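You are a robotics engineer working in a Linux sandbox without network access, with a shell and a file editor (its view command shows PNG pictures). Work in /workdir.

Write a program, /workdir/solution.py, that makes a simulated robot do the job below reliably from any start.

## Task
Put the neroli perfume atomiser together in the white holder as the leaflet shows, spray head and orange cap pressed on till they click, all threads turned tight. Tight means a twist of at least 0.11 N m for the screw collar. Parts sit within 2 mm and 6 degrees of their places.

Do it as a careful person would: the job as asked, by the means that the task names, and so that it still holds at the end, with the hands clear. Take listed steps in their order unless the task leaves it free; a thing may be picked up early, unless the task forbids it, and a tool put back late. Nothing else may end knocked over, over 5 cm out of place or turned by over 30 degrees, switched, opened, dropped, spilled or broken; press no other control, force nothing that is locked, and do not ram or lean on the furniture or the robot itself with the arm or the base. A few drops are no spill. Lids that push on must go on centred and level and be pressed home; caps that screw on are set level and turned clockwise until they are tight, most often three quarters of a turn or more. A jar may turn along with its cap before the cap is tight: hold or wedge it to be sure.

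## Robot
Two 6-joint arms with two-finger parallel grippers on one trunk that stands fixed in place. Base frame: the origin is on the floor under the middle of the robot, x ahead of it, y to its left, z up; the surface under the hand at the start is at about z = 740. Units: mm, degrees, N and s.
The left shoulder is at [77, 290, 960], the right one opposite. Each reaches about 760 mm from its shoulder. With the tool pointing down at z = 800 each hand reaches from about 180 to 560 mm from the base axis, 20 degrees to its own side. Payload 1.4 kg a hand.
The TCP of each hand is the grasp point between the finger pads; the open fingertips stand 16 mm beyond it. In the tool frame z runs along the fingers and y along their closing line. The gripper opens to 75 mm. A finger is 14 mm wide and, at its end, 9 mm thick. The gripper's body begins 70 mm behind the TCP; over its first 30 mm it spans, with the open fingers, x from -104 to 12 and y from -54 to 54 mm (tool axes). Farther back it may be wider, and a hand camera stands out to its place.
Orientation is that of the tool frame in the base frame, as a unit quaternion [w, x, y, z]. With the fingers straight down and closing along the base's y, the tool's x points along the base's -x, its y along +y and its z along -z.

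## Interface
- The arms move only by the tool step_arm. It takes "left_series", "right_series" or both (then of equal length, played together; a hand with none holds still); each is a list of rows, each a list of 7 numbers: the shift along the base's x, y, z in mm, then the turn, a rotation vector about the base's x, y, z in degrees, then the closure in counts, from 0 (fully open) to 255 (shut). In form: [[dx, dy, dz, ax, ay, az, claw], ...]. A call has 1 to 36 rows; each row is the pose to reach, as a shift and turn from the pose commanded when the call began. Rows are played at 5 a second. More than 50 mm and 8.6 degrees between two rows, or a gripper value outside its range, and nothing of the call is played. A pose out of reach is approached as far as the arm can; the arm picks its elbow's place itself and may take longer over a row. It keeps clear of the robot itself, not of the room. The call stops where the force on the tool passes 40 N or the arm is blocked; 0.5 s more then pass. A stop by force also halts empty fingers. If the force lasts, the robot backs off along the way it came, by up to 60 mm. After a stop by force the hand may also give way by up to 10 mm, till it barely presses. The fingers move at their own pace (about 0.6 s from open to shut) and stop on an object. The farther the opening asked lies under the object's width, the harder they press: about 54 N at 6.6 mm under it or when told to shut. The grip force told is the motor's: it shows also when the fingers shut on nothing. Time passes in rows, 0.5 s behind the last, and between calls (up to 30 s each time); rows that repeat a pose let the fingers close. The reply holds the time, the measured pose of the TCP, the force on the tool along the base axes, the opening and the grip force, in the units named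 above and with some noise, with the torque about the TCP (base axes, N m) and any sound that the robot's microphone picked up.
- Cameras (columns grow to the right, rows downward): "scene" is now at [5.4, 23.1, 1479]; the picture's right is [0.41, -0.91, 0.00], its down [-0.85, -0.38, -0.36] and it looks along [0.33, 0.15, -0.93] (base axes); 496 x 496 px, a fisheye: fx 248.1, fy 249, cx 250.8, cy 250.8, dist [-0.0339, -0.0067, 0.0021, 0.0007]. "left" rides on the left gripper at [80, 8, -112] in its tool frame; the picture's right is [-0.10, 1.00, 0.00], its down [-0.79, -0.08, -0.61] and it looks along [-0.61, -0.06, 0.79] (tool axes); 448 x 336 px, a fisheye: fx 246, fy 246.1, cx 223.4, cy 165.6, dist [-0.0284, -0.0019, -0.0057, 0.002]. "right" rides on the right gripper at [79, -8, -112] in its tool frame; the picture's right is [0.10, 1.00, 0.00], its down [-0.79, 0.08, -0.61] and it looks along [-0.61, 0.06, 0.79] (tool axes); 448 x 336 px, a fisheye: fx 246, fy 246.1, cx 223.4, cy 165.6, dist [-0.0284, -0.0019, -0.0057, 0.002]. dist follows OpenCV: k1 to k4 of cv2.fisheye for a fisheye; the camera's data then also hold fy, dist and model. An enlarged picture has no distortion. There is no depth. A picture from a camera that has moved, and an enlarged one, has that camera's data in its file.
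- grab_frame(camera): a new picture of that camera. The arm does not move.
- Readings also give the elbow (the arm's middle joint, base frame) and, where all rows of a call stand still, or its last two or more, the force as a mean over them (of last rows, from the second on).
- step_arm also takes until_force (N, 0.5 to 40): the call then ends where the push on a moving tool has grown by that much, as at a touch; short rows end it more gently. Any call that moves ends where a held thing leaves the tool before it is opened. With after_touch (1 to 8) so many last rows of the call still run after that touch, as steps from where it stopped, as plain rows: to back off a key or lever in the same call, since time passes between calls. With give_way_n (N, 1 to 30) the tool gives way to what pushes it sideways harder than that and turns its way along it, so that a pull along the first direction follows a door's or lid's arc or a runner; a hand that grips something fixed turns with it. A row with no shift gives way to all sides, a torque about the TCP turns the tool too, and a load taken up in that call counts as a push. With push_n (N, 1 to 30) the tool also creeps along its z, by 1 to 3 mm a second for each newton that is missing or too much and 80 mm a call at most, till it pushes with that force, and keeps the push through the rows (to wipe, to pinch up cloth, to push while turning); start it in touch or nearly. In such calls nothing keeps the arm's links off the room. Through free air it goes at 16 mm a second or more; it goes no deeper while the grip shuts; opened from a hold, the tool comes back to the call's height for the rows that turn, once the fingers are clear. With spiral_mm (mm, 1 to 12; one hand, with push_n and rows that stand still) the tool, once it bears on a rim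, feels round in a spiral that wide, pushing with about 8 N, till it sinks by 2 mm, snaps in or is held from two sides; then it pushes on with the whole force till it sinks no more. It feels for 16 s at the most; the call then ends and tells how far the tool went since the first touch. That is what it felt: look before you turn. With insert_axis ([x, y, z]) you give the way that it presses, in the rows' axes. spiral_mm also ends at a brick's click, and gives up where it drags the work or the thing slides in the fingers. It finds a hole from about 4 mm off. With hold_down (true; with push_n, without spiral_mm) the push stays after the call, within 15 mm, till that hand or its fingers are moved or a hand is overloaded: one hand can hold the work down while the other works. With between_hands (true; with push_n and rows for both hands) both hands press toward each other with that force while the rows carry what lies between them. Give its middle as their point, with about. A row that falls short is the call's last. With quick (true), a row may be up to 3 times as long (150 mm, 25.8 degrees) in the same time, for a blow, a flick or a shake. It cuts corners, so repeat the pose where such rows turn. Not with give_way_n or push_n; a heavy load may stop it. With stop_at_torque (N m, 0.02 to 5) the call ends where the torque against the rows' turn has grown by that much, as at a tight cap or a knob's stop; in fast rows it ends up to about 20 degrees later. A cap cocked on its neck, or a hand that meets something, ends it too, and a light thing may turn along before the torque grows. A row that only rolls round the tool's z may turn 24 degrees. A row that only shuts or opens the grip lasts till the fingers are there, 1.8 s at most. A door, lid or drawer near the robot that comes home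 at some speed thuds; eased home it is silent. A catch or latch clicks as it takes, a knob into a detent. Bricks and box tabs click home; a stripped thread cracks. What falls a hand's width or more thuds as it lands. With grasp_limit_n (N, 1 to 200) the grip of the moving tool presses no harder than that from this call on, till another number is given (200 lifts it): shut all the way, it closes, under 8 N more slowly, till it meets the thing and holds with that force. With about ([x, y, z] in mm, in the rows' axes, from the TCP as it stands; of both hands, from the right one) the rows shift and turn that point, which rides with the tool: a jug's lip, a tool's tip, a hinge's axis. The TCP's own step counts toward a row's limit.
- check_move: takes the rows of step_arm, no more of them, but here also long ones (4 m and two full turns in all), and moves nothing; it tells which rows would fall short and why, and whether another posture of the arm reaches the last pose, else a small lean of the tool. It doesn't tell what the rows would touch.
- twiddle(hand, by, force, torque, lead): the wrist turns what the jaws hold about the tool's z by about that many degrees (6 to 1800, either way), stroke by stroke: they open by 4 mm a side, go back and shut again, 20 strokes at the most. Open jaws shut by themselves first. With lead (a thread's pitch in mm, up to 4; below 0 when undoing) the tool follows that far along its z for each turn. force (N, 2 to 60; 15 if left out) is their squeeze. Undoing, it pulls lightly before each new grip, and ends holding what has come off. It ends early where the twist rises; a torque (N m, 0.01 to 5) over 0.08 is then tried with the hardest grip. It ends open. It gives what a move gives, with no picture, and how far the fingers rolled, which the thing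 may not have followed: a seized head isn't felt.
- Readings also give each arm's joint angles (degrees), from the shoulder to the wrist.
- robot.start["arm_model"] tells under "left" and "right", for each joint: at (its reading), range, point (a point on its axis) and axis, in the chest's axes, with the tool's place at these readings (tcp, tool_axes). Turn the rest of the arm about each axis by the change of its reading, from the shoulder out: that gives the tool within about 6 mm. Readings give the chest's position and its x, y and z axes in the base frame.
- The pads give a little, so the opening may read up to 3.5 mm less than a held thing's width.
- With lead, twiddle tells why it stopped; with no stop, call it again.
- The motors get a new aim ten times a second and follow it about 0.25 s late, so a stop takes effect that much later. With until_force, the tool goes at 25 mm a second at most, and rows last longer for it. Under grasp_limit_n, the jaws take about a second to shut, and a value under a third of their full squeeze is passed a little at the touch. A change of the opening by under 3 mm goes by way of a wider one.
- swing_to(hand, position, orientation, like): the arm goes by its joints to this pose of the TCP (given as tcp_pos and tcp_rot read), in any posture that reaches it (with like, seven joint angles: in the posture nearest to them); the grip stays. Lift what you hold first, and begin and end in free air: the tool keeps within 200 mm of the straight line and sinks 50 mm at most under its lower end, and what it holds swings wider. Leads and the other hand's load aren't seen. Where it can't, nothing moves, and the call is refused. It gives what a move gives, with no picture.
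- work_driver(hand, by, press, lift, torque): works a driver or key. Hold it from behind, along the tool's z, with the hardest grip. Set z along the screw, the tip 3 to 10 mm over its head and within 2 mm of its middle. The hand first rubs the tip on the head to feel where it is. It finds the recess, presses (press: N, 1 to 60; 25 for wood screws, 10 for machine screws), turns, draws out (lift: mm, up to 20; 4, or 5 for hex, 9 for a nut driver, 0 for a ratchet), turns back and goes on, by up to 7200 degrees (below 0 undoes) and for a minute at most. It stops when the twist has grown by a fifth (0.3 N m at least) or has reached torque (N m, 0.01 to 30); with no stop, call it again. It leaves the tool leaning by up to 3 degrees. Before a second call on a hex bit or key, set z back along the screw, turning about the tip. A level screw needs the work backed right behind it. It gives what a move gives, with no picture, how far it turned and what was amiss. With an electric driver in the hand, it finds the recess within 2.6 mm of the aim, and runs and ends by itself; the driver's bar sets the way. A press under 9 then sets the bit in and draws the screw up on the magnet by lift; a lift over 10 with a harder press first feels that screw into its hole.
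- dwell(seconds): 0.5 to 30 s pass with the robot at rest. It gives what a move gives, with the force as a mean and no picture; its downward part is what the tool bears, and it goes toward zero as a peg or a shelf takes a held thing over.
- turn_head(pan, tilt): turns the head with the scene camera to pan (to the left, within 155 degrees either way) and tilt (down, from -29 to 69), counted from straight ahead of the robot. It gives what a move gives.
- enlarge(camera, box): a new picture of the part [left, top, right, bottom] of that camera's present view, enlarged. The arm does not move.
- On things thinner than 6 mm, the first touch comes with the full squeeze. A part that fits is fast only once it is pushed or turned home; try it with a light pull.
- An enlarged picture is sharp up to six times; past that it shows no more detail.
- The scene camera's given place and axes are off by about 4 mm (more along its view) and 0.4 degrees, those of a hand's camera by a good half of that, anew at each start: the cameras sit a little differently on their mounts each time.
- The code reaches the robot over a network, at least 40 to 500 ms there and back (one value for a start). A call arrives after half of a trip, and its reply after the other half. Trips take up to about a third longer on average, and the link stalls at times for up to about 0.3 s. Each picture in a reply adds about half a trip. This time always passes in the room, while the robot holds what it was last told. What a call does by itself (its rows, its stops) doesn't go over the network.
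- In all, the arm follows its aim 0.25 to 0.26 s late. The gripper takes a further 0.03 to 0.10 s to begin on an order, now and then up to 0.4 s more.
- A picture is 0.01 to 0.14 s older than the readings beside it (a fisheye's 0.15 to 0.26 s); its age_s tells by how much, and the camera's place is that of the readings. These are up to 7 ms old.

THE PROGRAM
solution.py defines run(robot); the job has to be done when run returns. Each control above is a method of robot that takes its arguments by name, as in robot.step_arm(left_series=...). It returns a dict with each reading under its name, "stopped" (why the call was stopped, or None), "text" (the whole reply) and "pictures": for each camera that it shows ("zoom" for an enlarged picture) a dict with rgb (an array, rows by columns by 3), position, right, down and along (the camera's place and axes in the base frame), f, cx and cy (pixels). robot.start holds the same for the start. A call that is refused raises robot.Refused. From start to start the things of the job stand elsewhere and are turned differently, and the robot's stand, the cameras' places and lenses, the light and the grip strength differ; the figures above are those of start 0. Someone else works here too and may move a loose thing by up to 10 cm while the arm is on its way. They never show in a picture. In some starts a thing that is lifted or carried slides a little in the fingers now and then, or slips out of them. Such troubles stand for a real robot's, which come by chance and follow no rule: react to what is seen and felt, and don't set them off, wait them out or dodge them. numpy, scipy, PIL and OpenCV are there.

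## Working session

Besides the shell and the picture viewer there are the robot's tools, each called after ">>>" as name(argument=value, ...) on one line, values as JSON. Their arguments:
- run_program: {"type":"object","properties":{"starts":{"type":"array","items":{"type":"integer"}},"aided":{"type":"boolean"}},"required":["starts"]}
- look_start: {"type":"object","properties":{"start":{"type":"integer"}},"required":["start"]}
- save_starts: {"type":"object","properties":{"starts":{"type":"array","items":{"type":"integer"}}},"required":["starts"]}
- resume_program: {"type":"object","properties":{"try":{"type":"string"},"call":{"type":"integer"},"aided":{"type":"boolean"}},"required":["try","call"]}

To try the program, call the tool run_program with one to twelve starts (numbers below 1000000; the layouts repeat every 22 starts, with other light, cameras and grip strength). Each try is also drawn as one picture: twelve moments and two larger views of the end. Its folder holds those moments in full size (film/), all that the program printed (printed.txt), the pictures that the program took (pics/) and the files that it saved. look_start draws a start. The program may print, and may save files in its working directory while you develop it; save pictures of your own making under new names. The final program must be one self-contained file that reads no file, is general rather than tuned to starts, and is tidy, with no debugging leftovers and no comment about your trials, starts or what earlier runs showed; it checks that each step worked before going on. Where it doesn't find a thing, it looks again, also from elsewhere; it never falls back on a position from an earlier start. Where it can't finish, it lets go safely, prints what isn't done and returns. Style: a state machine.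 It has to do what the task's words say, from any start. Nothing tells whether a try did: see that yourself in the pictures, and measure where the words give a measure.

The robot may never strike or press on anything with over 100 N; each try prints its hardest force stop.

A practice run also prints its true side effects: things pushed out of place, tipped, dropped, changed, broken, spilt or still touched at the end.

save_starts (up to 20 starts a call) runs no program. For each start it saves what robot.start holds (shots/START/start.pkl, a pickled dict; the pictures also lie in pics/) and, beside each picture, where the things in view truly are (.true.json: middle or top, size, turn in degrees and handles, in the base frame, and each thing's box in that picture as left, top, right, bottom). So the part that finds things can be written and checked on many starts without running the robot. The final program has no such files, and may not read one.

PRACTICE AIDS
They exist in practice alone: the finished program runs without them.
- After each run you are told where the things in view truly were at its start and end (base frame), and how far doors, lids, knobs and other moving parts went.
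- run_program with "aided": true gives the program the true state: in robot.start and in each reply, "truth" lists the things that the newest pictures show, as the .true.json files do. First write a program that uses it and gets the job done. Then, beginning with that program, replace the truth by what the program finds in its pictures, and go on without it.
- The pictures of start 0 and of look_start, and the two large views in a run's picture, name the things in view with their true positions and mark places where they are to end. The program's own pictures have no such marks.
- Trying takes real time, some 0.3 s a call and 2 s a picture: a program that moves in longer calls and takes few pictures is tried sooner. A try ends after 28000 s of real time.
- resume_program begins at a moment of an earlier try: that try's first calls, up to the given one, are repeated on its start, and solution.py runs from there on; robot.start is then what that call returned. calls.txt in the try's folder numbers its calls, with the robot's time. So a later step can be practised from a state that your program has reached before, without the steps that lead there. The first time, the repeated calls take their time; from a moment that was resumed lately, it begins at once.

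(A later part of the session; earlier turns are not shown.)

```bash
cd /workdir; cat src/f_hand.py
```

```text
# ---------------------------------------------------------------- a hand: where it truly is, its moves, its camera

class Trouble(Exception):
    """A step did not come out as it should."""


class Hopeless(Exception):
    """The job can't be finished."""


def claw_for(width):
    return float(np.clip(255 * (1 - width / 75), 0, 255))


def way_between(side, start, end, shares):
    """Poses on a way that sweeps round the arm's base and keeps the wrist's roll inside its range."""
    base = arm_base(side)
    parts = []
    for tool in (start, end):
        bearing = heading(tool[:3, 3] - base)
        yaw = wrap(heading(tool[:3, 1]) - 90 - bearing)
        parts.append((np.r_[turn(-Z * bearing) @ (tool[:3, 3] - base), bearing, yaw], turn(-Z * (bearing + yaw)) @ tool[:3, :3]))
    (first, first_rest), (last, last_rest) = parts
    rest = turn_vector(last_rest @ first_rest.T)
    poses = []
    for share in shares:
        *place, bearing, yaw = first + share * (last - first)
        poses.append(pose(base + turn(Z * bearing) @ place, turn(Z * (bearing + yaw)) @ turn(share * rest) @ first_rest))
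    return poses


def gap_between(a, b):
    """Distance (mm) and angle (degrees) between two poses."""
    return np.linalg.norm(a[:3, 3] - b[:3, 3]), np.linalg.norm(turn_vector(a[:3, :3] @ b[:3, :3].T))


class Hand:
    """One arm. A Kalman filter, fed by its camera, tracks how far the tool lies from its readings."""

    # Joint offsets, shift and turn of the arm's base, shift and turn of the tool, and errors that come and go.
    SIGMAS = np.r_[[1.3] * 3, [2.2] * 3, 9, 9, 3, 0.4, 0.4, 0.8, [1.5] * 3, [0.4] * 3, [1.2] * 3, [0.3] * 3]
    # What is added to the last of these when a picture shows that the tool has jumped in its play.
    SLACK = variances(*[0] * 18, 2.5, 2.5, 2.5, 0.4, 0.4, 0.4)
    # By how many degrees each joint trails its command.
    FRICTION = np.array([0.17, 0.32, 0.24, 0.2, 0.1, 0.12])
    # The torque (N m) that a joint gives for each degree it trails.
    STIFFNESS = np.radians([80, 80, 80, 10, 10, 10])

    def __init__(self, robot, side):
        self.robot, self.side = robot, side
        self.errors, self.spread = np.zeros(24), variances(*self.SIGMAS)
        self.reading = self.held = self.grip = self.held_width = None
        self.clicked = False
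        self.note(robot.start)
        self.command, self.claw, self.push = self.reading, 0.0, 0.0
        self.sag, self.drag = np.zeros(6), np.zeros(6)
        self.lens = Picture(robot.start["pictures"][side])
        self.given_mount = self.mount = inverse(self.reading) @ self.lens.pose
        self.anchored = False
        self.shunned = []

    @property
    def holding(self):
        return self.held is not None and self.grip_force > 2 and abs(self.width - self.held_width) < 2.5

    def note(self, reply):
        w, x, y, z = reply[self.side + "_tcp_rot"]
        self.moved_to(pose(reply[self.side + "_tcp_pos"], Rotation.from_quat([x, y, z, w]).as_matrix()))
        self.width, self.grip_force = reply[self.side + "_width"], reply[self.side + "_grip_force"]
        self.force = np.array(reply[self.side + "_contact_force"], float)
        self.torque = np.array(reply[self.side + "_torque"], float)
        self.clicked |= any(sound in reply.get("text", "") for sound in ("heard: snap", "heard: click"))
        return reply

    def moved_to(self, reading):
        if self.reading is not None:
            distance, angle = gap_between(reading, self.reading)
            keep = np.r_[np.ones(18), np.full(6, np.exp(-(distance + 3 * angle) / 120))]
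            self.errors = keep * self.errors
            self.spread = self.spread * np.outer(keep, keep) + np.diag((1 - keep ** 2) * self.SIGMAS ** 2)
        self.reading = reading

    def effects(self, reading):
        """The shift and turn of the tool, in the base's axes, that each error causes."""
        lever = adjoint(pose(reading[:3, 3] - arm_base(self.side)))
        return np.c_[joint_effects(self.side, reading), lever, np.kron(np.eye(2), reading[:3, :3]), np.eye(6)]

    @property
    def tool(self):
        error = self.effects(self.reading) @ self.errors
        return pose(self.reading[:3, 3] + error[:3], turn(error[3:]) @ self.reading[:3, :3])

    def reading_at(self, tool):
        reading = tool
        for _ in range(3):
            error = self.effects(reading) @ self.errors
            reading = pose(tool[:3, 3] - error[:3], turn(-error[3:]) @ tool[:3, :3])
        return reading

    def step(self, rows, **options):
        return self.note(self.robot.step_arm(**{self.side + "_series": np.array(rows).tolist()}, **options))

    def play(self, readings, push=None, **options):
        """Go through these poses, given as the readings would tell them.

        Each joint's command leads by its sag, its friction and what makes the tool push down by so many newtons.
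        Without a push the hand is in free air, and its sag is learnt from where it comes to rest.
        """
        start, last, commands = self.command, self.reading, []
        pushes = np.interp(np.arange(len(readings)), [-1, min(3, len(readings) - 1)], [self.push, push or 0])
        for goal, self.push in zip(readings, pushes):
            joints = joint_effects(self.side, goal)
            share = np.clip(joint_turns(joints, last, goal) / 0.2, -1, 1)
            self.drag, last = self.drag + np.abs(share) * (np.sign(share) * self.FRICTION - self.drag), goal
            load = -self.push * np.degrees(joints[2]) / 1000 / self.STIFFNESS
            self.command = with_joints_turned(self.side, goal, self.sag + self.drag + load)
            commands.append(self.command)
        distance, angle = gap_between(start, commands[0])
        commands[:0] = way_between(self.side, start, commands[0], np.linspace(0, 1, int(max(distance / 40, angle / 7)) + 2)[1:-1])
        try:
            reply = self.step([[*(command[:3, 3] - start[:3, 3]), *turn_vector(command[:3, :3] @ start[:3, :3].T), self.claw]
                               for command in commands], **options)
        except self.robot.Refused as refusal:
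            self.command = start
            raise Trouble(f"a move was refused: {refusal}") from refusal
        pressing = push is None and self.force[2] > 4 and (self.reading - last)[2, 3] > 2
        halted = reply["stopped"] or "out of reach" in reply["text"]
        astray = push is None and not halted and gap_between(self.reading, last)[0] > 30
        if "commanded pose is now the measured one" in reply["text"]:
            self.command, self.push, self.drag = self.reading, 0.0, np.zeros(6)
        elif halted or (astray and not pressing):
            self.command, self.push, self.drag = with_joints_turned(self.side, self.reading, self.sag), 0.0, np.zeros(6)
        elif push is None and not pressing:
            lag = self.drag + joint_turns(joints, self.reading, last)
            self.drag = np.clip(lag, -self.FRICTION, self.FRICTION)
            sag = self.sag + 0.7 * (lag - self.drag)
            self.sag = np.clip(sag, -2, 2)
            self.command = with_joints_turned(self.side, self.command, self.sag - sag)
        if pressing or astray:
            raise Trouble(f"the {self.side} hand met something on its way")
        if self.held and not self.holding:
            raise Trouble(f"the {self.held.name} slipped in the fingers")
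        return reply

    def follow(self, tools, **options):
        return self.play([self.reading_at(tool) for tool in tools], **options)

    def stay(self, push=None, **options):
        return self.play([self.reading] * (2 + int(abs(self.push - (push or 0)) / 3)), push, **options)

    def move(self, goal, pace=40.0, **options):
        """Move smoothly to a true pose, by at most pace mm a row."""
        end = self.reading_at(goal)
        probe = way_between(self.side, self.reading, end, np.linspace(0, 1, 7))
        steps = np.array([gap_between(a, b) for a, b in zip(probe, probe[1:])]).max(axis=0) * 6
        count = int(1.5 * max(steps[0] / pace, steps[1] / 7.0)) + 1
        shares = np.arange(1, count + 1) / count
        readings = way_between(self.side, self.reading, end, shares ** 2 * (3 - 2 * shares))
        reply = self.play(readings[:24], **options)
        return reply if reply["stopped"] or count <= 24 else self.move(goal, pace, **options)

    def reach(self, goal, within=3.0, pace=40.0, tries=4):
        """Move through free air till the tool is so near the goal; its height counts half, and a degree as 1.5 mm."""
        for _ in range(tries):
            miss = np.linalg.norm((goal[:3, 3] - self.tool[:3, 3]) * (1, 1, 0.5))
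            if max(miss, 1.5 * gap_between(goal, self.tool)[1]) < within:
                return
            reply = self.move(goal, pace)
            if reply["stopped"]:
                raise Trouble(f"the {self.side} hand was stopped on its way")

    def lower(self, goal, step=6.0, urge=0.0):
        """Go straight down to the goal in short steps that take out sideways errors; a stall is urged with so many N."""
        stalls = 0
        for _ in range(int((self.tool[2, 3] - goal[2, 3]) / step) + 9):
            above = self.tool[2, 3] - goal[2, 3]
            if above < 1.2:
                break
            reply = self.move(raised(goal, max(0, above - step)), pace=6, push=urge * stalls, until_force=12)
            stalls = stalls + 1 if above - (self.tool[2, 3] - goal[2, 3]) < 0.25 * min(step, above) else 0
            if reply["stopped"] or stalls > 1:
                break

    def lift(self, height):
        """Go straight up, slowly at first."""
        start = self.tool
        for _ in range(int(height / 20) + 5):
            done = self.tool[2, 3] - start[2, 3]
            if done > height - 2:
                break
            self.move(way_up(self.side, start, min(height, done + (10 if done < 5 else 24)))[1], pace=8)

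    def open(self, width):
        self.held = None
        if self.push:
            self.stay(push=0)
        self.claw = claw_for(width)
        self.step([[0] * 6 + [self.claw]] * 3)

    def shut(self, squeeze):
        self.claw = claw_for(0)
        for _ in range(4):
            self.step([[0] * 6 + [self.claw]] * 3, grasp_limit_n=squeeze)
            if self.grip_force > 0.5 * squeeze:
                break

    def picture(self, points, margin):
        """An enlarged picture around these points of the camera's frame, or None if they are out of view."""
        pixels = self.lens.project(points)
        size = np.array([self.lens.width, self.lens.height])
        spare = margin * self.lens.focal[0] / np.linalg.norm(points, axis=1).min()
        low, high = np.maximum(pixels.min(axis=0) - spare, 0), np.minimum(pixels.max(axis=0) + spare, size)
        if (high - low).min() < 12:
            return None
        half = np.clip((high - low).max() / 2, 40, size.min() / 2)
        middle = np.clip((low + high) / 2, half, size - half)
        box = [int(value) for value in (*(middle - half), *(middle + half))]
        picture = Picture(self.robot.enlarge(camera=self.side, box=box)["pictures"]["zoom"])
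        self.moved_to(picture.pose @ inverse(self.given_mount))
        return picture

    def close_up(self, point):
        """An enlarged picture round a point of the base frame, with the camera's true pose."""
        picture = self.picture(carry(inverse(self.tool @ self.mount), [point]), 70)
        if picture is not None:
            picture.pose = self.tool @ self.mount
        return picture

    def overview(self):
        pictures = [self.picture(np.array([(side, -0.7, 1), (0, 0.3, 1)]), 0) for side in (-1, 1)]
        for picture in pictures:
            picture.pose = self.tool @ self.mount
        return Survey(pictures)

    def calibrate(self):
        """Find the camera's true place on the hand from the outline of the open fingers."""
        outline, given = finger_outline(self.width), inverse(self.given_mount)
        picture = self.picture(carry(given, np.array(outline.lines).reshape(-1, 3)), 3)
        frames = [given @ pose(depth * unit(self.given_mount[:3, 3])) for depth in (-6, -3, 0, 3, 6)]
        spread = adjoint(given) @ variances(2.5, 2.5, 2.5, 0.3, 0.3, 0.3) @ adjoint(given).T
        fits = [fit_shape([picture], outline, frame, near(given, spread), reaches=(5, 3, 2, 2))
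                for frame in search_shape(picture, outline, frames, 8, count=2)]
        best = max(fits, key=lambda fit: fit.support)
        if best.support > 0.5:
            self.mount = inverse(best.frame)

    def blockers(self, places, thing):
        """All that may hide the thing from the camera."""
        from_tool = inverse(self.mount)
        from_base = inverse(self.tool @ self.mount)
        found = [(FINGER_SOLIDS[sign], from_tool @ pose(Y * sign * self.width / 2), 1.0) for sign in (-1, 1)]
        found += [(other.shape, from_base @ place, 0.8) for other, place in places.items() if other not in (thing, self.held)]
        if self.held not in (None, thing):
            found.append((self.held.shape, from_tool @ self.grip, 1.0))
        return found

    def learn(self, slope, before, change, information):
        """Update the filter from a fit that moved a thing by change, whose covariance was before."""
        gain = self.spread @ slope.T @ np.linalg.inv(before)
        after = np.linalg.inv(np.linalg.inv(before) + information)
        self.errors = self.errors + gain @ change
        self.spread = self.spread - gain @ (before - after) @ gain.T

    def look_at(self, thing, places, doubt, picture=None, least=0.45, enough=0, fallen=False):
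        """Fit a thing that stands near its known place, with that covariance; its place, or None if it isn't seen.

        If not enough points of its edges can be in view, the known place stands.
        """
        def expected():
            slope = -adjoint(pose(-self.tool[:3, 3]) @ places[thing]) @ self.effects(self.reading)
            before = slope @ self.spread @ slope.T + doubt
            return inverse(self.tool @ self.mount) @ places[thing], slope, before
        frame, slope, before = expected()
        window = float(np.clip(3 * np.sqrt(np.linalg.eigvalsh(before[:3, :3]).max()), 4, 55))
        picture = picture or self.picture(carry(frame, thing.corners()), window)
        if picture is None:
            return None
        frame, slope, before = expected()
        blockers = self.blockers(places, thing)
        if len(visible_edges(picture, thing.shape, frame, blockers)[0]) < enough:
            return places[thing]
        fit = best_fit(picture, thing, frame, before, window, blockers)
        if fit.support < 0.62:
            wider = before + slope @ self.SLACK @ slope.T
            other = best_fit(picture, thing, frame, wider, window + 4, blockers)
            if other.support > fit.support + 0.15:
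                fit, before, self.spread = other, wider, self.spread + self.SLACK
        if fit.support < least:
            return None
        self.learn(slope, before, twist_of(inverse(frame) @ fit.frame), fit.information)
        picture.pose = self.tool @ self.mount
        return right_way_round(picture, thing, picture.pose @ fit.frame) if fallen else picture.pose @ fit.frame

    def look_at_held(self, places, picture=None):
        """Measure how the held thing sits in the fingers, where it may have slid; whether it is there, or else hidden."""
        frame = inverse(self.mount) @ self.grip
        spread = adjoint(self.grip) @ variances(2.5, 0.8, 3, 1.2, 4, 1.2) @ adjoint(self.grip).T
        fits = []
        for scale in (1, 3):
            picture = picture or self.picture(carry(frame, self.held.corners()), 6 * scale)
            fits.append(best_fit(picture, self.held, frame, spread * scale ** 2, 7 * scale, self.blockers(places, self.held)))
            best, picture = max(fits, key=lambda fit: fit.support), None
            if best.count < 12:
                return True
            if best.support > 0.55:
                break
        if best.support > 0.45:
            self.grip = self.mount @ best.frame
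        return best.support > 0.45


def best_fit(picture, thing, frame, spread, window, blockers):
    """Search for the thing around a pose with this covariance and fit it there; more widely if that goes badly."""
    prior, fits = near(frame, spread), []
    usual = 0.9 * len(visible_edges(picture, thing.shape, frame, blockers)[0]) + 1
    shows = np.array([1, 1, bool(thing.period)])
    sizes, axes = np.linalg.eigh(spread[3:, 3:] * np.outer(shows, shows))
    for sigmas, count, reaches in ((2.5, 3, (6, 4, 3, 2, 2)), (4.5, 6, (12, 8, 5, 3, 2, 2))):
        steps = int(min(sigmas * np.sqrt(sizes[-1]), 90) / 3)
        frames = [frame @ about(thing.middle, turn(3 * step * axes[:, -1])) for step in range(-steps, steps + 1)]
        starts = [frame] + search_shape(picture, thing.shape, frames, window, blockers, count=count, blur=2.5)
        fits += [fit_shape([picture], thing.shape, start, prior, blockers, reaches) for start in starts]
        best = max(fits, key=lambda fit: fit.support * min(1, fit.count / usual) ** 0.5 - 0.005 * np.square(prior(fit.frame)).sum())
        if best.support > 0.62:
            break
    return best
```

```bash
cd /workdir; cat src/g_plan.py; cat exp/dev.py exp/r4.py exp/r1.py tools/t_locs.py
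```

```text
# ---------------------------------------------------------------- choosing a hand and a grip

LEANS = (0, 8, 15, 22, 29, 35, 40, 45, 51)
BACKWARD_LEANS = (-33, -26, -14)
CARRY_Z = 868.0
SPARE = 7.0

# A grip on a part: the hand's yaw from where the part faces, its lean, and whether it takes only the part's upper side.
Grip = collections.namedtuple("Grip", "yaw lean shallow")
# A hand takes the part with a grip and, with a yaw and a lean, fits it or else sets it down on a spot of the table.
Plan = collections.namedtuple("Plan", "cost hand grip yaw lean spot")


def tips_level(axes):
    """How high the lowest point of the fingertips is over the TCP."""
    return min((axes @ (x, 0, FINGER_TIP_Z))[2] for x in (FINGER_NEAR_X, FINGER_LEVELS[0][1]))


def tool_on(part, place, yaw, lean):
    """The tool's pose that grips the upright part at this place."""
    axes = hand_axes(yaw, lean)
    pad = axes @ (1 + max(lean, 0) / 30, 0, FINGER_TIP_Z - part.pad_depth)
    return pose(place[:3, 3] + (-pad[0], -pad[1], part.tip_height - tips_level(axes)), axes)


def tool_for(part, place, grip):
    """The tool's pose for this grip on the part, however that lies."""
    if stands(place):
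        return tool_on(part, place, facing(place) + grip.yaw, grip.lean)
    axes = hand_axes(facing(place) + grip.yaw, grip.lean)
    point = carry(place, Z * part.hold) - axes[:, 2] * (FINGER_TIP_Z - part.pad_depth)
    point += axes[:, 1] * (axes[:, 1] @ (carry(place, part.middle) - point))
    low, high = part.levels(place)
    point[2] = max(point[2], low + 3.5 - tips_level(axes), grip.shallow * (high - 13 - tips_level(axes)))
    return pose(point, axes)


def grip_widths(part, place, tool):
    """The least and the greatest width at which these fingers may stop on the part."""
    line = place[:3, :3].T @ tool[:3, 1]
    along = int(np.abs(line).argmax())
    widest = (2 * part.half_size[0], 2 * part.half_size[1], np.ptp(part.span))[along]
    if part.period or along == 2:
        return widest, widest
    return part.grip_width, part.grip_width if stands(place) else widest


class Clearance:
    """How high things stand at each spot of the table: for sure, and then perhaps within a few margins.

    The head sees the other things from one side only, so that they seem longer along its line of sight than they are.
    """

    MARGINS = (2, 6, 12, 22)
    ALONG_SIGHT = cell_of([GRID + reach * unit(GRID) for reach in (-18, 0, 18)])

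    def __init__(self, others, places):
        known = np.zeros_like(others)
        for thing, place in places.items():
            for block in blocks_of(thing):
                points = carry(place, block)
                outline = cv2.convexHull(cell_of(points)[:, ::-1].astype(np.int32))
                known = np.maximum(known, cv2.fillConvexPoly(np.zeros_like(known), outline, float(points[:, 2].max())))
        sure = np.maximum(others[self.ALONG_SIGHT[..., 0], self.ALONG_SIGHT[..., 1]].min(axis=0), np.minimum(others, TABLE_Z + 24))
        self.maps = np.array([np.maximum(known, sure)]
                             + [cv2.dilate(np.maximum(known, others), disc(margin / CELL)) for margin in self.MARGINS])

    def gaps(self, points):
        """For each map, the least height of these points over what is below them."""
        cells = cell_of(points)
        return (points[:, 2] - self.maps[:, cells[:, 0], cells[:, 1]]).min(axis=1)

    def cost(self, tool, width):
        """A price for how near the hand comes to things; the farther from the TCP, the less sure is a point's height."""
        points = hand_points(round(width))
        placed = carry(tool, points) - 0.04 * np.outer(np.hypot(points[:, 0], points[:, 2]), Z)
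        return float(np.array([100, 22, 12, 4, 0.7]) @ (self.gaps(placed) < 1.5))

    def hidden_share(self, eye, points):
        """The share of the points that things on the table hide from the eye."""
        rays = points[:, None] + (eye - points)[:, None] * np.linspace(0.04, 0.9, 30)[None, :, None]
        cells = cell_of(rays)
        return float((rays[..., 2] < self.maps[0][cells[..., 0], cells[..., 1]] - 1).any(axis=1).mean())


def posture_cost(side, tools):
    room = min(posture(side, tool)[2] for tool in tools)
    return 50 / room if room > 3 else 150 - room


def view_pose(side, tool):
    """A pose back along the fingers from this one, at carrying height."""
    return eased(side, tool, lambda view: view @ pose(Z * max(CARRY_Z + 20 - view[2, 3], 40) / view[2, 2]))


def set_down_pose(part, held, yaw, lean, spot):
    """The tool's pose in which the part, held like this, touches the table at the spot."""
    return part.resting(hand_axes(yaw, lean) @ held[:3, :3], spot) @ inverse(held)


def pitch_of(held, lean):
    """By how much more a hand must lean to hold the part upright; None if it holds the part by its ends."""
    axis = hand_axes(0, lean) @ held[:3, 2]
    return None if abs(axis[1]) > 0.7 else np.degrees(np.arctan2(axis[0], axis[2]))


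class Planner:
    """Chooses how to bring a part to the work: at once, or by way of a spot where it is set down a better way."""

    DETOUR = 6.0

    def __init__(self, hands, part, places, fitted, others, spots):
        self.hands, self.part, self.holder = hands, part, places[HOLDER]
        rest = {thing: place for thing, place in places.items() if thing is not part}
        self.on_table = Clearance(others, rest)
        self.at_work = Clearance(others, {thing: place for thing, place in rest.items() if thing not in fitted})
        away = np.linalg.norm(spots - self.holder[:2, 3], axis=1)
        cells = cell_of(spots)
        crowded = cv2.dilate(self.on_table.maps[-1], disc(20 / CELL))[cells[:, 0], cells[:, 1]] > TABLE_Z + 1
        self.spots = spots[(away > 100) & (away < 330) & ~crowded]

    @staticmethod
    def cost(hand, tool, width, clearance, lift, seen=None):
        """The price of a pose of the hand, from which it must be able to rise by lift and to see some points."""
        askew = wrap(heading(tool[:3, 1]) - 90 - heading(tool[:3, 3] - arm_base(hand.side)))
        if abs(askew) > 120:
            return 1000.0
        cost = posture_cost(hand.side, [tool, raised(tool, lift)]) + (askew / 70) ** 2
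        if cost < 100:
            cost += min(posture_cost(hand.side, [raised(tool, max(lift, CARRY_Z - tool[2, 3]))]), 8) / 2
            gaps = (gap_between(tool, shunned) for shunned in hand.shunned)
            cost += sum(6 * np.exp(-(angle / 20) ** 2) for distance, angle in gaps if distance < 190)
            cost += clearance.cost(tool, width + 2 * SPARE)
            if seen is not None:
                cost += 8 * clearance.hidden_share(carry(raised(tool, 15), hand.mount[:3, 3]), seen)
        return cost

    def picks(self, place, leans, step=12, clearance=None):
        """For each hand, lean and kind of grip on the part, the cheapest grip: its cost, hand, grip, tool and width."""
        part = self.part
        if lies(place):
            kinds = [(0,), (180,)] + ([(90, 270)] if np.ptp(part.span) < 55 else [])
        else:
            kinds = [(90, 270), (0, 180)] if part.period else [range(0, 360, step)]
        seen = carry(place, part.corners() * (0.9, 0.9, 0) + Z * (part.span[1] / 3 if stands(place) else part.hold))
        depths = (False, True) if lies(place) and part is FLASK else (False,)
        for hand, lean, yaws, shallow in itertools.product(self.hands, leans, kinds, depths):
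            options = []
            for grip in (Grip(yaw, lean, shallow) for yaw in yaws):
                tool = tool_for(part, place, grip)
                width = grip_widths(part, place, tool)[1]
                cost = self.cost(hand, tool, width, clearance or self.on_table, np.abs(part.span).max() + 15, seen)
                options.append((cost + 3 * shallow, hand, grip, tool, width))
            yield min(options, key=lambda option: option[0])

    def easiest(self, place):
        return min(self.picks(place, LEANS, 6), key=lambda option: option[0])

    def outlook(self, place):
        """Roughly what it costs to bring the part from this place to the work."""
        return min([plan.cost for plan in self.direct(place)] + [self.easiest(place)[0] + 2 * self.DETOUR])

    def fit(self, hand, held, width, lean, step=12):
        """The cheapest yaw for fitting the part, held like this, and its cost."""
        part = self.part
        yaws = range(0, 360, step)
        if part.period:
            yaws = heading(self.holder[:3, 0]) - heading(hand_axes(0, lean) @ held[:3, 0]) + np.array([0, 180])
        rim = carry(self.holder, HOLDER.corners()[4:] + 2 * Z)
        options = []
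        for yaw in yaws:
            axes = hand_axes(yaw, lean)
            tool = pose(self.holder[:3, 3] + Z * part.seat - axes @ held[:3, 3], axes)
            options.append((self.cost(hand, tool, width, self.at_work, part.clear - part.seat + 15, rim), yaw))
        cost, yaw = min(options)
        return cost + ((lean - 15) / 16) ** 2 + 1.2 * max(abs(lean) - 38, 0) + 4 * (part is FLASK and width < 40), yaw

    def direct(self, place, leans=LEANS, step=12):
        """Plans that take the part from this place straight to the work."""
        for cost, hand, grip, tool, width in self.picks(place, leans, step):
            held = inverse(tool) @ place
            pitch = pitch_of(held, grip.lean)
            if cost < 500 and pitch is not None and -40 < grip.lean + pitch < 54:
                extra, yaw = self.fit(hand, held, width, grip.lean + pitch, step)
                yield Plan(cost + extra, hand, grip, yaw, grip.lean + pitch, None)

    def turns(self, held, lean):
        """The leans that set the part down at rest, no less upright than it is; each with the lean that the hand may take."""
        pitch = pitch_of(held, lean)
        if pitch is None:
            return [(lean, lean)]
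        aims = [aim for aim in (0, 90, -90, 180) if abs(aim) < abs(pitch) + 45 and (aim or self.part is not PUMP)]
        leans = [lean + wrap(pitch - aim) for aim in aims]
        return [(exact, np.clip(exact, -34, 50)) for exact in leans if -47 < exact < 66]

    def remainder(self, place):
        """Roughly what the job will still cost with the part at rest like this."""
        if stands(place) or self.part is PUMP:
            leans = (15, 29) if stands(place) else (51,)
            return min((plan.cost for plan in self.direct(place, leans, 36)), default=1000)
        costs = [cost for cost, _, grip, tool, _ in self.picks(place, (-26, 45, 51), 36)
                 if any(abs(exact - grip.lean) > 45 for exact, _ in self.turns(inverse(tool) @ place, grip.lean))]
        return min(costs, default=1000) + (self.DETOUR + 13) * (1 if lies(place) else 2)

    def set_downs(self, hand, held, width, lean):
        """For some yaws of a hand that leans so, the cheapest spot: its cost, the yaw and the spot."""
        base = arm_base(hand.side)[:2]
        spots = [spot for spot in self.spots if 220 < np.linalg.norm(spot - base) < 520]
        for askew in range(-100, 101, 25):
            options = []
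            for spot in spots:
                yaw = heading(spot - base) + askew
                cost = self.cost(hand, set_down_pose(self.part, held, yaw, lean, spot), width, self.on_table, 60)
                options.append((cost + np.linalg.norm(spot - self.holder[:2, 3]) / 150, yaw, spot))
            yield from sorted(options, key=lambda option: option[0])[:2]

    def detours(self, place):
        """Plans that set the part down on the table first."""
        openings = []
        for cost, hand, grip, tool, width in self.picks(place, LEANS + BACKWARD_LEANS, 6):
            held = inverse(tool) @ place
            for exact, lean in self.turns(held, grip.lean):
                tilt = angle_between(hand_axes(0, exact) @ held[:3, 2], Z)
                cost_so_far = cost + abs(exact - lean) / 4 + (lean / 40) ** 2
                openings.append((cost_so_far + tilt / 7, cost_so_far, hand, grip, held, width, exact, lean, round(tilt / 90)))
        openings.sort(key=lambda opening: opening[0])
        tried = collections.Counter()
        for _, cost, hand, grip, held, width, exact, lean, quarter_turns in openings:
            tried[quarter_turns] += 1
            if tried[quarter_turns] <= 3:
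                for extra, yaw, spot in self.set_downs(hand, held, width, lean):
                    if extra < 100:
                        rest = self.part.resting(hand_axes(yaw, exact) @ held[:3, :3], spot)
                        yield Plan(cost + extra + self.DETOUR + self.remainder(rest), hand, grip, yaw, lean, spot)

    def best(self, place):
        """The cheapest plan for the part at this place, on the table or on the work."""
        if stands(place) and np.linalg.norm((place - self.holder)[:2, 3]) < 8:
            plans = [Plan(cost + ((grip.lean - 15) / 16) ** 2, hand, grip, facing(place) + grip.yaw, grip.lean, None)
                     for cost, hand, grip, _, _ in self.picks(place, LEANS, clearance=self.at_work)]
        else:
            plans = list(self.direct(place))
            if min((plan.cost for plan in plans), default=1000) > 2 * self.DETOUR:
                plans += [*self.direct(place, step=4), *self.detours(place)]
        return min(plans, key=lambda plan: plan.cost, default=None)

    def view_of_work(self, hand):
        """A pose from which the hand's camera has the holder well in view."""
        rim = carry(self.holder, HOLDER.corners()[4:] + 2 * Z)
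        tools = [tool_on(COLLAR, raised(self.holder, 60), yaw, lean) for yaw in range(0, 360, 12) for lean in (15, 29, 40)]
        return view_pose(hand.side, min(tools, key=lambda tool: self.cost(hand, tool, 59, self.at_work, 60, rim)))

    def search_pose(self, hand, target, askew):
        """A pose high over the table from which the hand's camera looks aslant at the target."""
        yaw = heading(target - arm_base(hand.side)) + askew
        return eased(hand.side, pose(np.r_[target[:2], CARRY_Z + 60] - turn(Z * yaw) @ (120, 0, 0), hand_axes(yaw, 15)))


def stroke_yaws(hand, place, lean, first, clearance):
    """The yaws, clockwise from the first, through which the hand can turn the collar."""
    yaws = []
    for yaw in first - np.arange(0, 151, 5):
        tool = tool_on(COLLAR, place, yaw, lean)
        if posture(hand.side, hand.reading_at(tool))[2] < 14 or clearance.cost(tool, 40) > 10:
            break
        yaws.append(yaw)
    return yaws


def plan_strokes(hand, place, clearance):
    """The lean and the yaws of a long stroke for screwing the collar."""
    bearing = heading(place[:3, 3] - arm_base(hand.side))
    options = [(lean, stroke_yaws(hand, place, lean, bearing + first, clearance))
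               for lean in LEANS[1:-1] for first in (75, 60, 45, 30, 15, 0)]
    return max(options, key=lambda option: len(option[1]) - option[0] / 3)


# ======================= dev overlay (never in the final program)
import pickle, io, time, traceback, os, resource
np.set_printoptions(precision=1,suppress=True,linewidth=200)
_LOG=[None]; T0=time.time()
def log(*a):
    if _LOG[0] is None: _LOG[0]=open('log.txt','w')
    print(*a,file=_LOG[0],flush=True)
class Rec:
    def __init__(s,robot,n=0):
        s.r=robot; s.start=robot.start; s.Refused=robot.Refused; s.n=n; s.f=open('rec.pkl','wb'); s.tag=None; s.truth={}
        s.put('start',{},robot.start)
    def put(s,name,kw,r):
        d={k:v for k,v in r.items() if k!='pictures'}
        d['pictures']={c:{k:v for k,v in p.items() if k!='rgb'} for c,p in r.get('pictures',{}).items()}
        for t in r.get('truth',[]) or []: s.truth[t['name']]=t
        pickle.dump(dict(n=s.n,name=name,kw=kw,r=d,tag=s.tag),s.f); s.f.flush()
        if name in('step_arm','twiddle','dwell'):
            for h in('left','right'):
                if h+'_series' in kw or kw.get('hand')==h:
                    rows=kw.get(h+'_series',[[]]); o={k:v for k,v in kw.items() if 'series' not in k}
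                    extra=[l for l in r['text'].split('\n') if not l.startswith(('left_','right_','chest','clock','head pan')) and 'joints allow' not in l and 'stops so far' not in l]
                    log(f"  {s.n} {h[0]} {len(rows)}x{np.array(rows[-1])} {o or ''} -> {np.array(r[h+'_tcp_pos'])} F{np.array(r[h+'_contact_force'])} T{r[h+'_torque']} w{r[h+'_width']} g{r[h+'_grip_force']}",*extra)
    def __getattr__(s,name):
        def f(**kw):
            s.n+=1
            r=getattr(s.r,name)(**kw); s.put(name,kw,r); return r
        return f
REC=[None]
def overlay(P,shape,frame,blockers,text,name):
    im=(255*(P.rgb/255.)**0.7).astype(np.uint8); sc=1.5
    im=cv2.resize(im,None,fx=sc,fy=sc,interpolation=cv2.INTER_CUBIC)
    for u,v in visible_edges(P,shape,frame,blockers,spacing=5)[1]: cv2.circle(im,(int(((u+.5)*sc-.5)*16),int(((v+.5)*sc-.5)*16)),14,(0,255,0),-1,cv2.LINE_AA,4)
    if P.width==448: im=im[::-1,::-1].copy()
    cv2.putText(im,text,(3,20),0,.7,(255,255,0),2,cv2.LINE_AA)
    k=0
    while os.path.exists(f'ov_{REC[0].n:03d}_{k}.jpg'): k+=1
    cv2.imwrite(f'ov_{REC[0].n:03d}_{k}.jpg',im[:,:,::-1])
_best_fit=best_fit
def best_fit(picture,thing,frame,spread,window,blockers,*a,**k):
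    fit=_best_fit(picture,thing,frame,spread,window,blockers,*a,**k)
    d=twist_of(inverse(frame)@fit.frame)
    log(f'  {REC[0].n} fit {thing.name} s={fit.support:.2f} n={fit.count} d={d} sig={np.sqrt(np.diag(spread))} f={picture.focal[0]:.0f} dist={np.linalg.norm(frame[:3,3]):.0f}')
    overlay(picture,thing.shape,fit.frame,blockers,f'{REC[0].n} {thing.name} {fit.support:.2f}',thing.name)
    with open('fits.pkl','ab') as f: _Pk(f).dump(dict(n=REC[0].n,thing=thing.name,frame=frame,fit=fit.frame,support=fit.support,spread=spread,window=window,tag=REC[0].tag,
        pic=dict(rgb=picture.rgb.astype(np.uint8),position=picture.pose[:3,3],right=picture.pose[:3,0],down=picture.pose[:3,1],along=picture.pose[:3,2],f=picture.focal[0],cx=picture.centre[0],cy=picture.centre[1]),blockers=blockers))
    return fit
def _names():
    d={}
    for k,v in globals().items():
        if isinstance(v,Thing): d[id(v)]=k; d[id(v.shape)]=k+'.shape'
        elif isinstance(v,type) and v.__module__==Thing.__module__: d[id(v)]=k
    for s in(-1,1): d[id(FINGER_SOLIDS[s])]=f'FINGER_SOLIDS[{s}]'
    d[id(REC[0])]='REC[0]'
    return d
class _Pk(pickle.Pickler):
    def __init__(s,f): super().__init__(f); s.names=_names()
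    def persistent_id(s,o): return s.names.get(id(o))
class _Un(pickle.Unpickler):
    def persistent_load(s,p): return eval(p,globals())
def checkpoint(job,state):
    import gzip
    log(f'== {REC[0].n} {state} {job.part.name if job.todo else 0} t={time.time()-T0:.0f} rss={resource.getrusage(0).ru_maxrss//1024} cpu={time.process_time():.0f}'); REC[0].tag=state
    if state=='plan':
        b,job.backdrop=job.backdrop,None
        with gzip.open(f'ck_{REC[0].n:03d}_{state}.pk','wb',1) as f: _Pk(f).dump(job)
        job.backdrop=b
def restore(path):
    import gzip
    return _Un(gzip.open(path,'rb')).load()
NAMES={FLASK:'neroli flask',PUMP:'spray pump',COLLAR:'screw collar',HEAD:'spray head',CAP:'perfume overcap',STAND:'pump holder'}
_locate=locate
_locate_part=locate_part
def locate_part(picture,thing,middle,known,*a,**k):
    place,worth=_locate_part(picture,thing,middle,known,*a,**k)
    t=REC[0].truth.get(NAMES.get(thing))
    log(f'  {REC[0].n} locate {thing.name} at {middle[:2]} ->',None if place is None else (carry(place,thing.middle),round(facing(place)),round(tilt_of(place))),f'{worth:.2f}',t and (t['centre'],t['yaw'],t['tilt']))
    with open('locs.pkl','ab') as f: _Pk(f).dump(dict(n=REC[0].n,thing=thing,middle=middle,known=known,place=place,worth=worth,truth=t,args=a,
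        pic=dict(rgb=picture.rgb.astype(np.uint8),position=picture.pose[:3,3],right=picture.pose[:3,0],down=picture.pose[:3,1],along=picture.pose[:3,2],f=picture.focal[0],cx=picture.centre[0],cy=picture.centre[1])))
    return place,worth
def run(robot):
    REC[0]=robot=Rec(robot)
    job=Job(robot); state='start'; JOB[0]=job
    while state:
        checkpoint(job,state)
        try: state=getattr(job,state)()
        except Exception as e:
            log('TROUBLE',e); print(robot.n,state,str(e)[:70])
            if not isinstance(e,(Trouble,Hopeless)): log(traceback.format_exc()); print('EXC')
            state = "give_up" if job.retreats or isinstance(e, Hopeless) or not job.todo else "regain"
JOB=[None]

# practice only: tip the part over and let it go just after it was lifted, to exercise the recovery of lying parts
import random,re
_rng=random.Random(os.getcwd()); _start=int(re.findall(r'start(\d+)',os.getcwd())[-1]) if 'start' in os.getcwd() else random.randrange(100)
_DROPS=[[FLASK,CAP],[FLASK,HEAD,CAP],[FLASK,COLLAR],[FLASK,PUMP,CAP],[FLASK,HEAD]][_start%5]
_LAST=_DROPS[-1]
_carry=Job.carry
def _dropping_carry(self):
    hand=self.hand; part=self.part
    if part not in _DROPS: return _carry(self)
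    _DROPS.remove(part); hand.lift(30); clear=self.clearance(part); best=None
    for k in range(200):
        ang={FLASK:45,CAP:52,HEAD:65,COLLAR:72,PUMP:30}[part]
        tool=pose(turn(Z*_rng.uniform(0,360))@X*(55 if part is PUMP else 10))@about(hand.tool[:3,3],turn(turn(Z*_rng.uniform(0,360))@X*ang))@hand.tool
        c=clear.cost(tool,75)+100*(posture(hand.side,tool)[2]<12)+3*max(0,angle_between(tool[:3,2],-Z)-52)
        if best is None or c<best[0]: best=(c,tool)
        if c<1: break
    start=hand.tool; hand.reach(best[1],within=8,pace=15,tries=1)
    log('DROP',part.name,hand.tool[:3,3],best[0]); print('DROP',part.name)
    hand.step([[0]*6+[0]]*6); held=hand.held; hand.held=None; hand.claw=0.; hand.reach(raised(start,15),within=8,pace=15,tries=1)
    hand.claw=255.; hand.step([[0]*6+[255]]*4); hand.held=held
    raise Trouble(f"the {part.name} slipped in the fingers")
Job.carry=_dropping_carry
_survey=Job.survey
def _short_survey(self):
    return "finish" if _LAST not in self.todo else _survey(self)
Job.survey=_short_survey
def run(robot):
    REC[0]=robot=Rec(robot)
    job=Job(robot); state='start'; JOB[0]=job
    while state:
        checkpoint(job,state)
        try: state=getattr(job,state)()
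        except Exception as e:
            log('TROUBLE',e); print(robot.n,state,str(e)[:70])
            if not isinstance(e,(Trouble,Hopeless)): log(traceback.format_exc()); print('EXC')
            state = "give_up" if job.retreats or isinstance(e, Hopeless) or not job.todo else "regain"
JOB=[None]
from t_fits import *
import sys
def locs(d):
    f=open(d+'/locs.pkl','rb')
    while True:
        try: yield g['_Un'](f).load()
        except Exception: return
if __name__=='__main__':
  S=collections.defaultdict(list)
  for d in sorted(glob.glob(f'/workdir/runs/{sys.argv[1]}*')):
    for r in locs(d):
        if r['place'] is None: continue
        P=Picture(r['pic']); ts=table_share(P,colour_classes(P),r['thing'],r['place'],r['known'])
        ok=r['truth'] is not None and np.linalg.norm(carry(r['place'],r['thing'].middle)[:2]-r['truth']['centre'][:2])<28 or r['thing'] is HOLDER and r['worth']>.55
        S[r['thing'].name,bool(ok)].append((r['worth'],r['worth']*ts))
  for k,v in sorted(S.items()):
    v=np.array(v); print(k,len(v),[np.percentile(v[:,i],[0,5,50,95,100]).round(2).tolist() for i in(0,1)])
```

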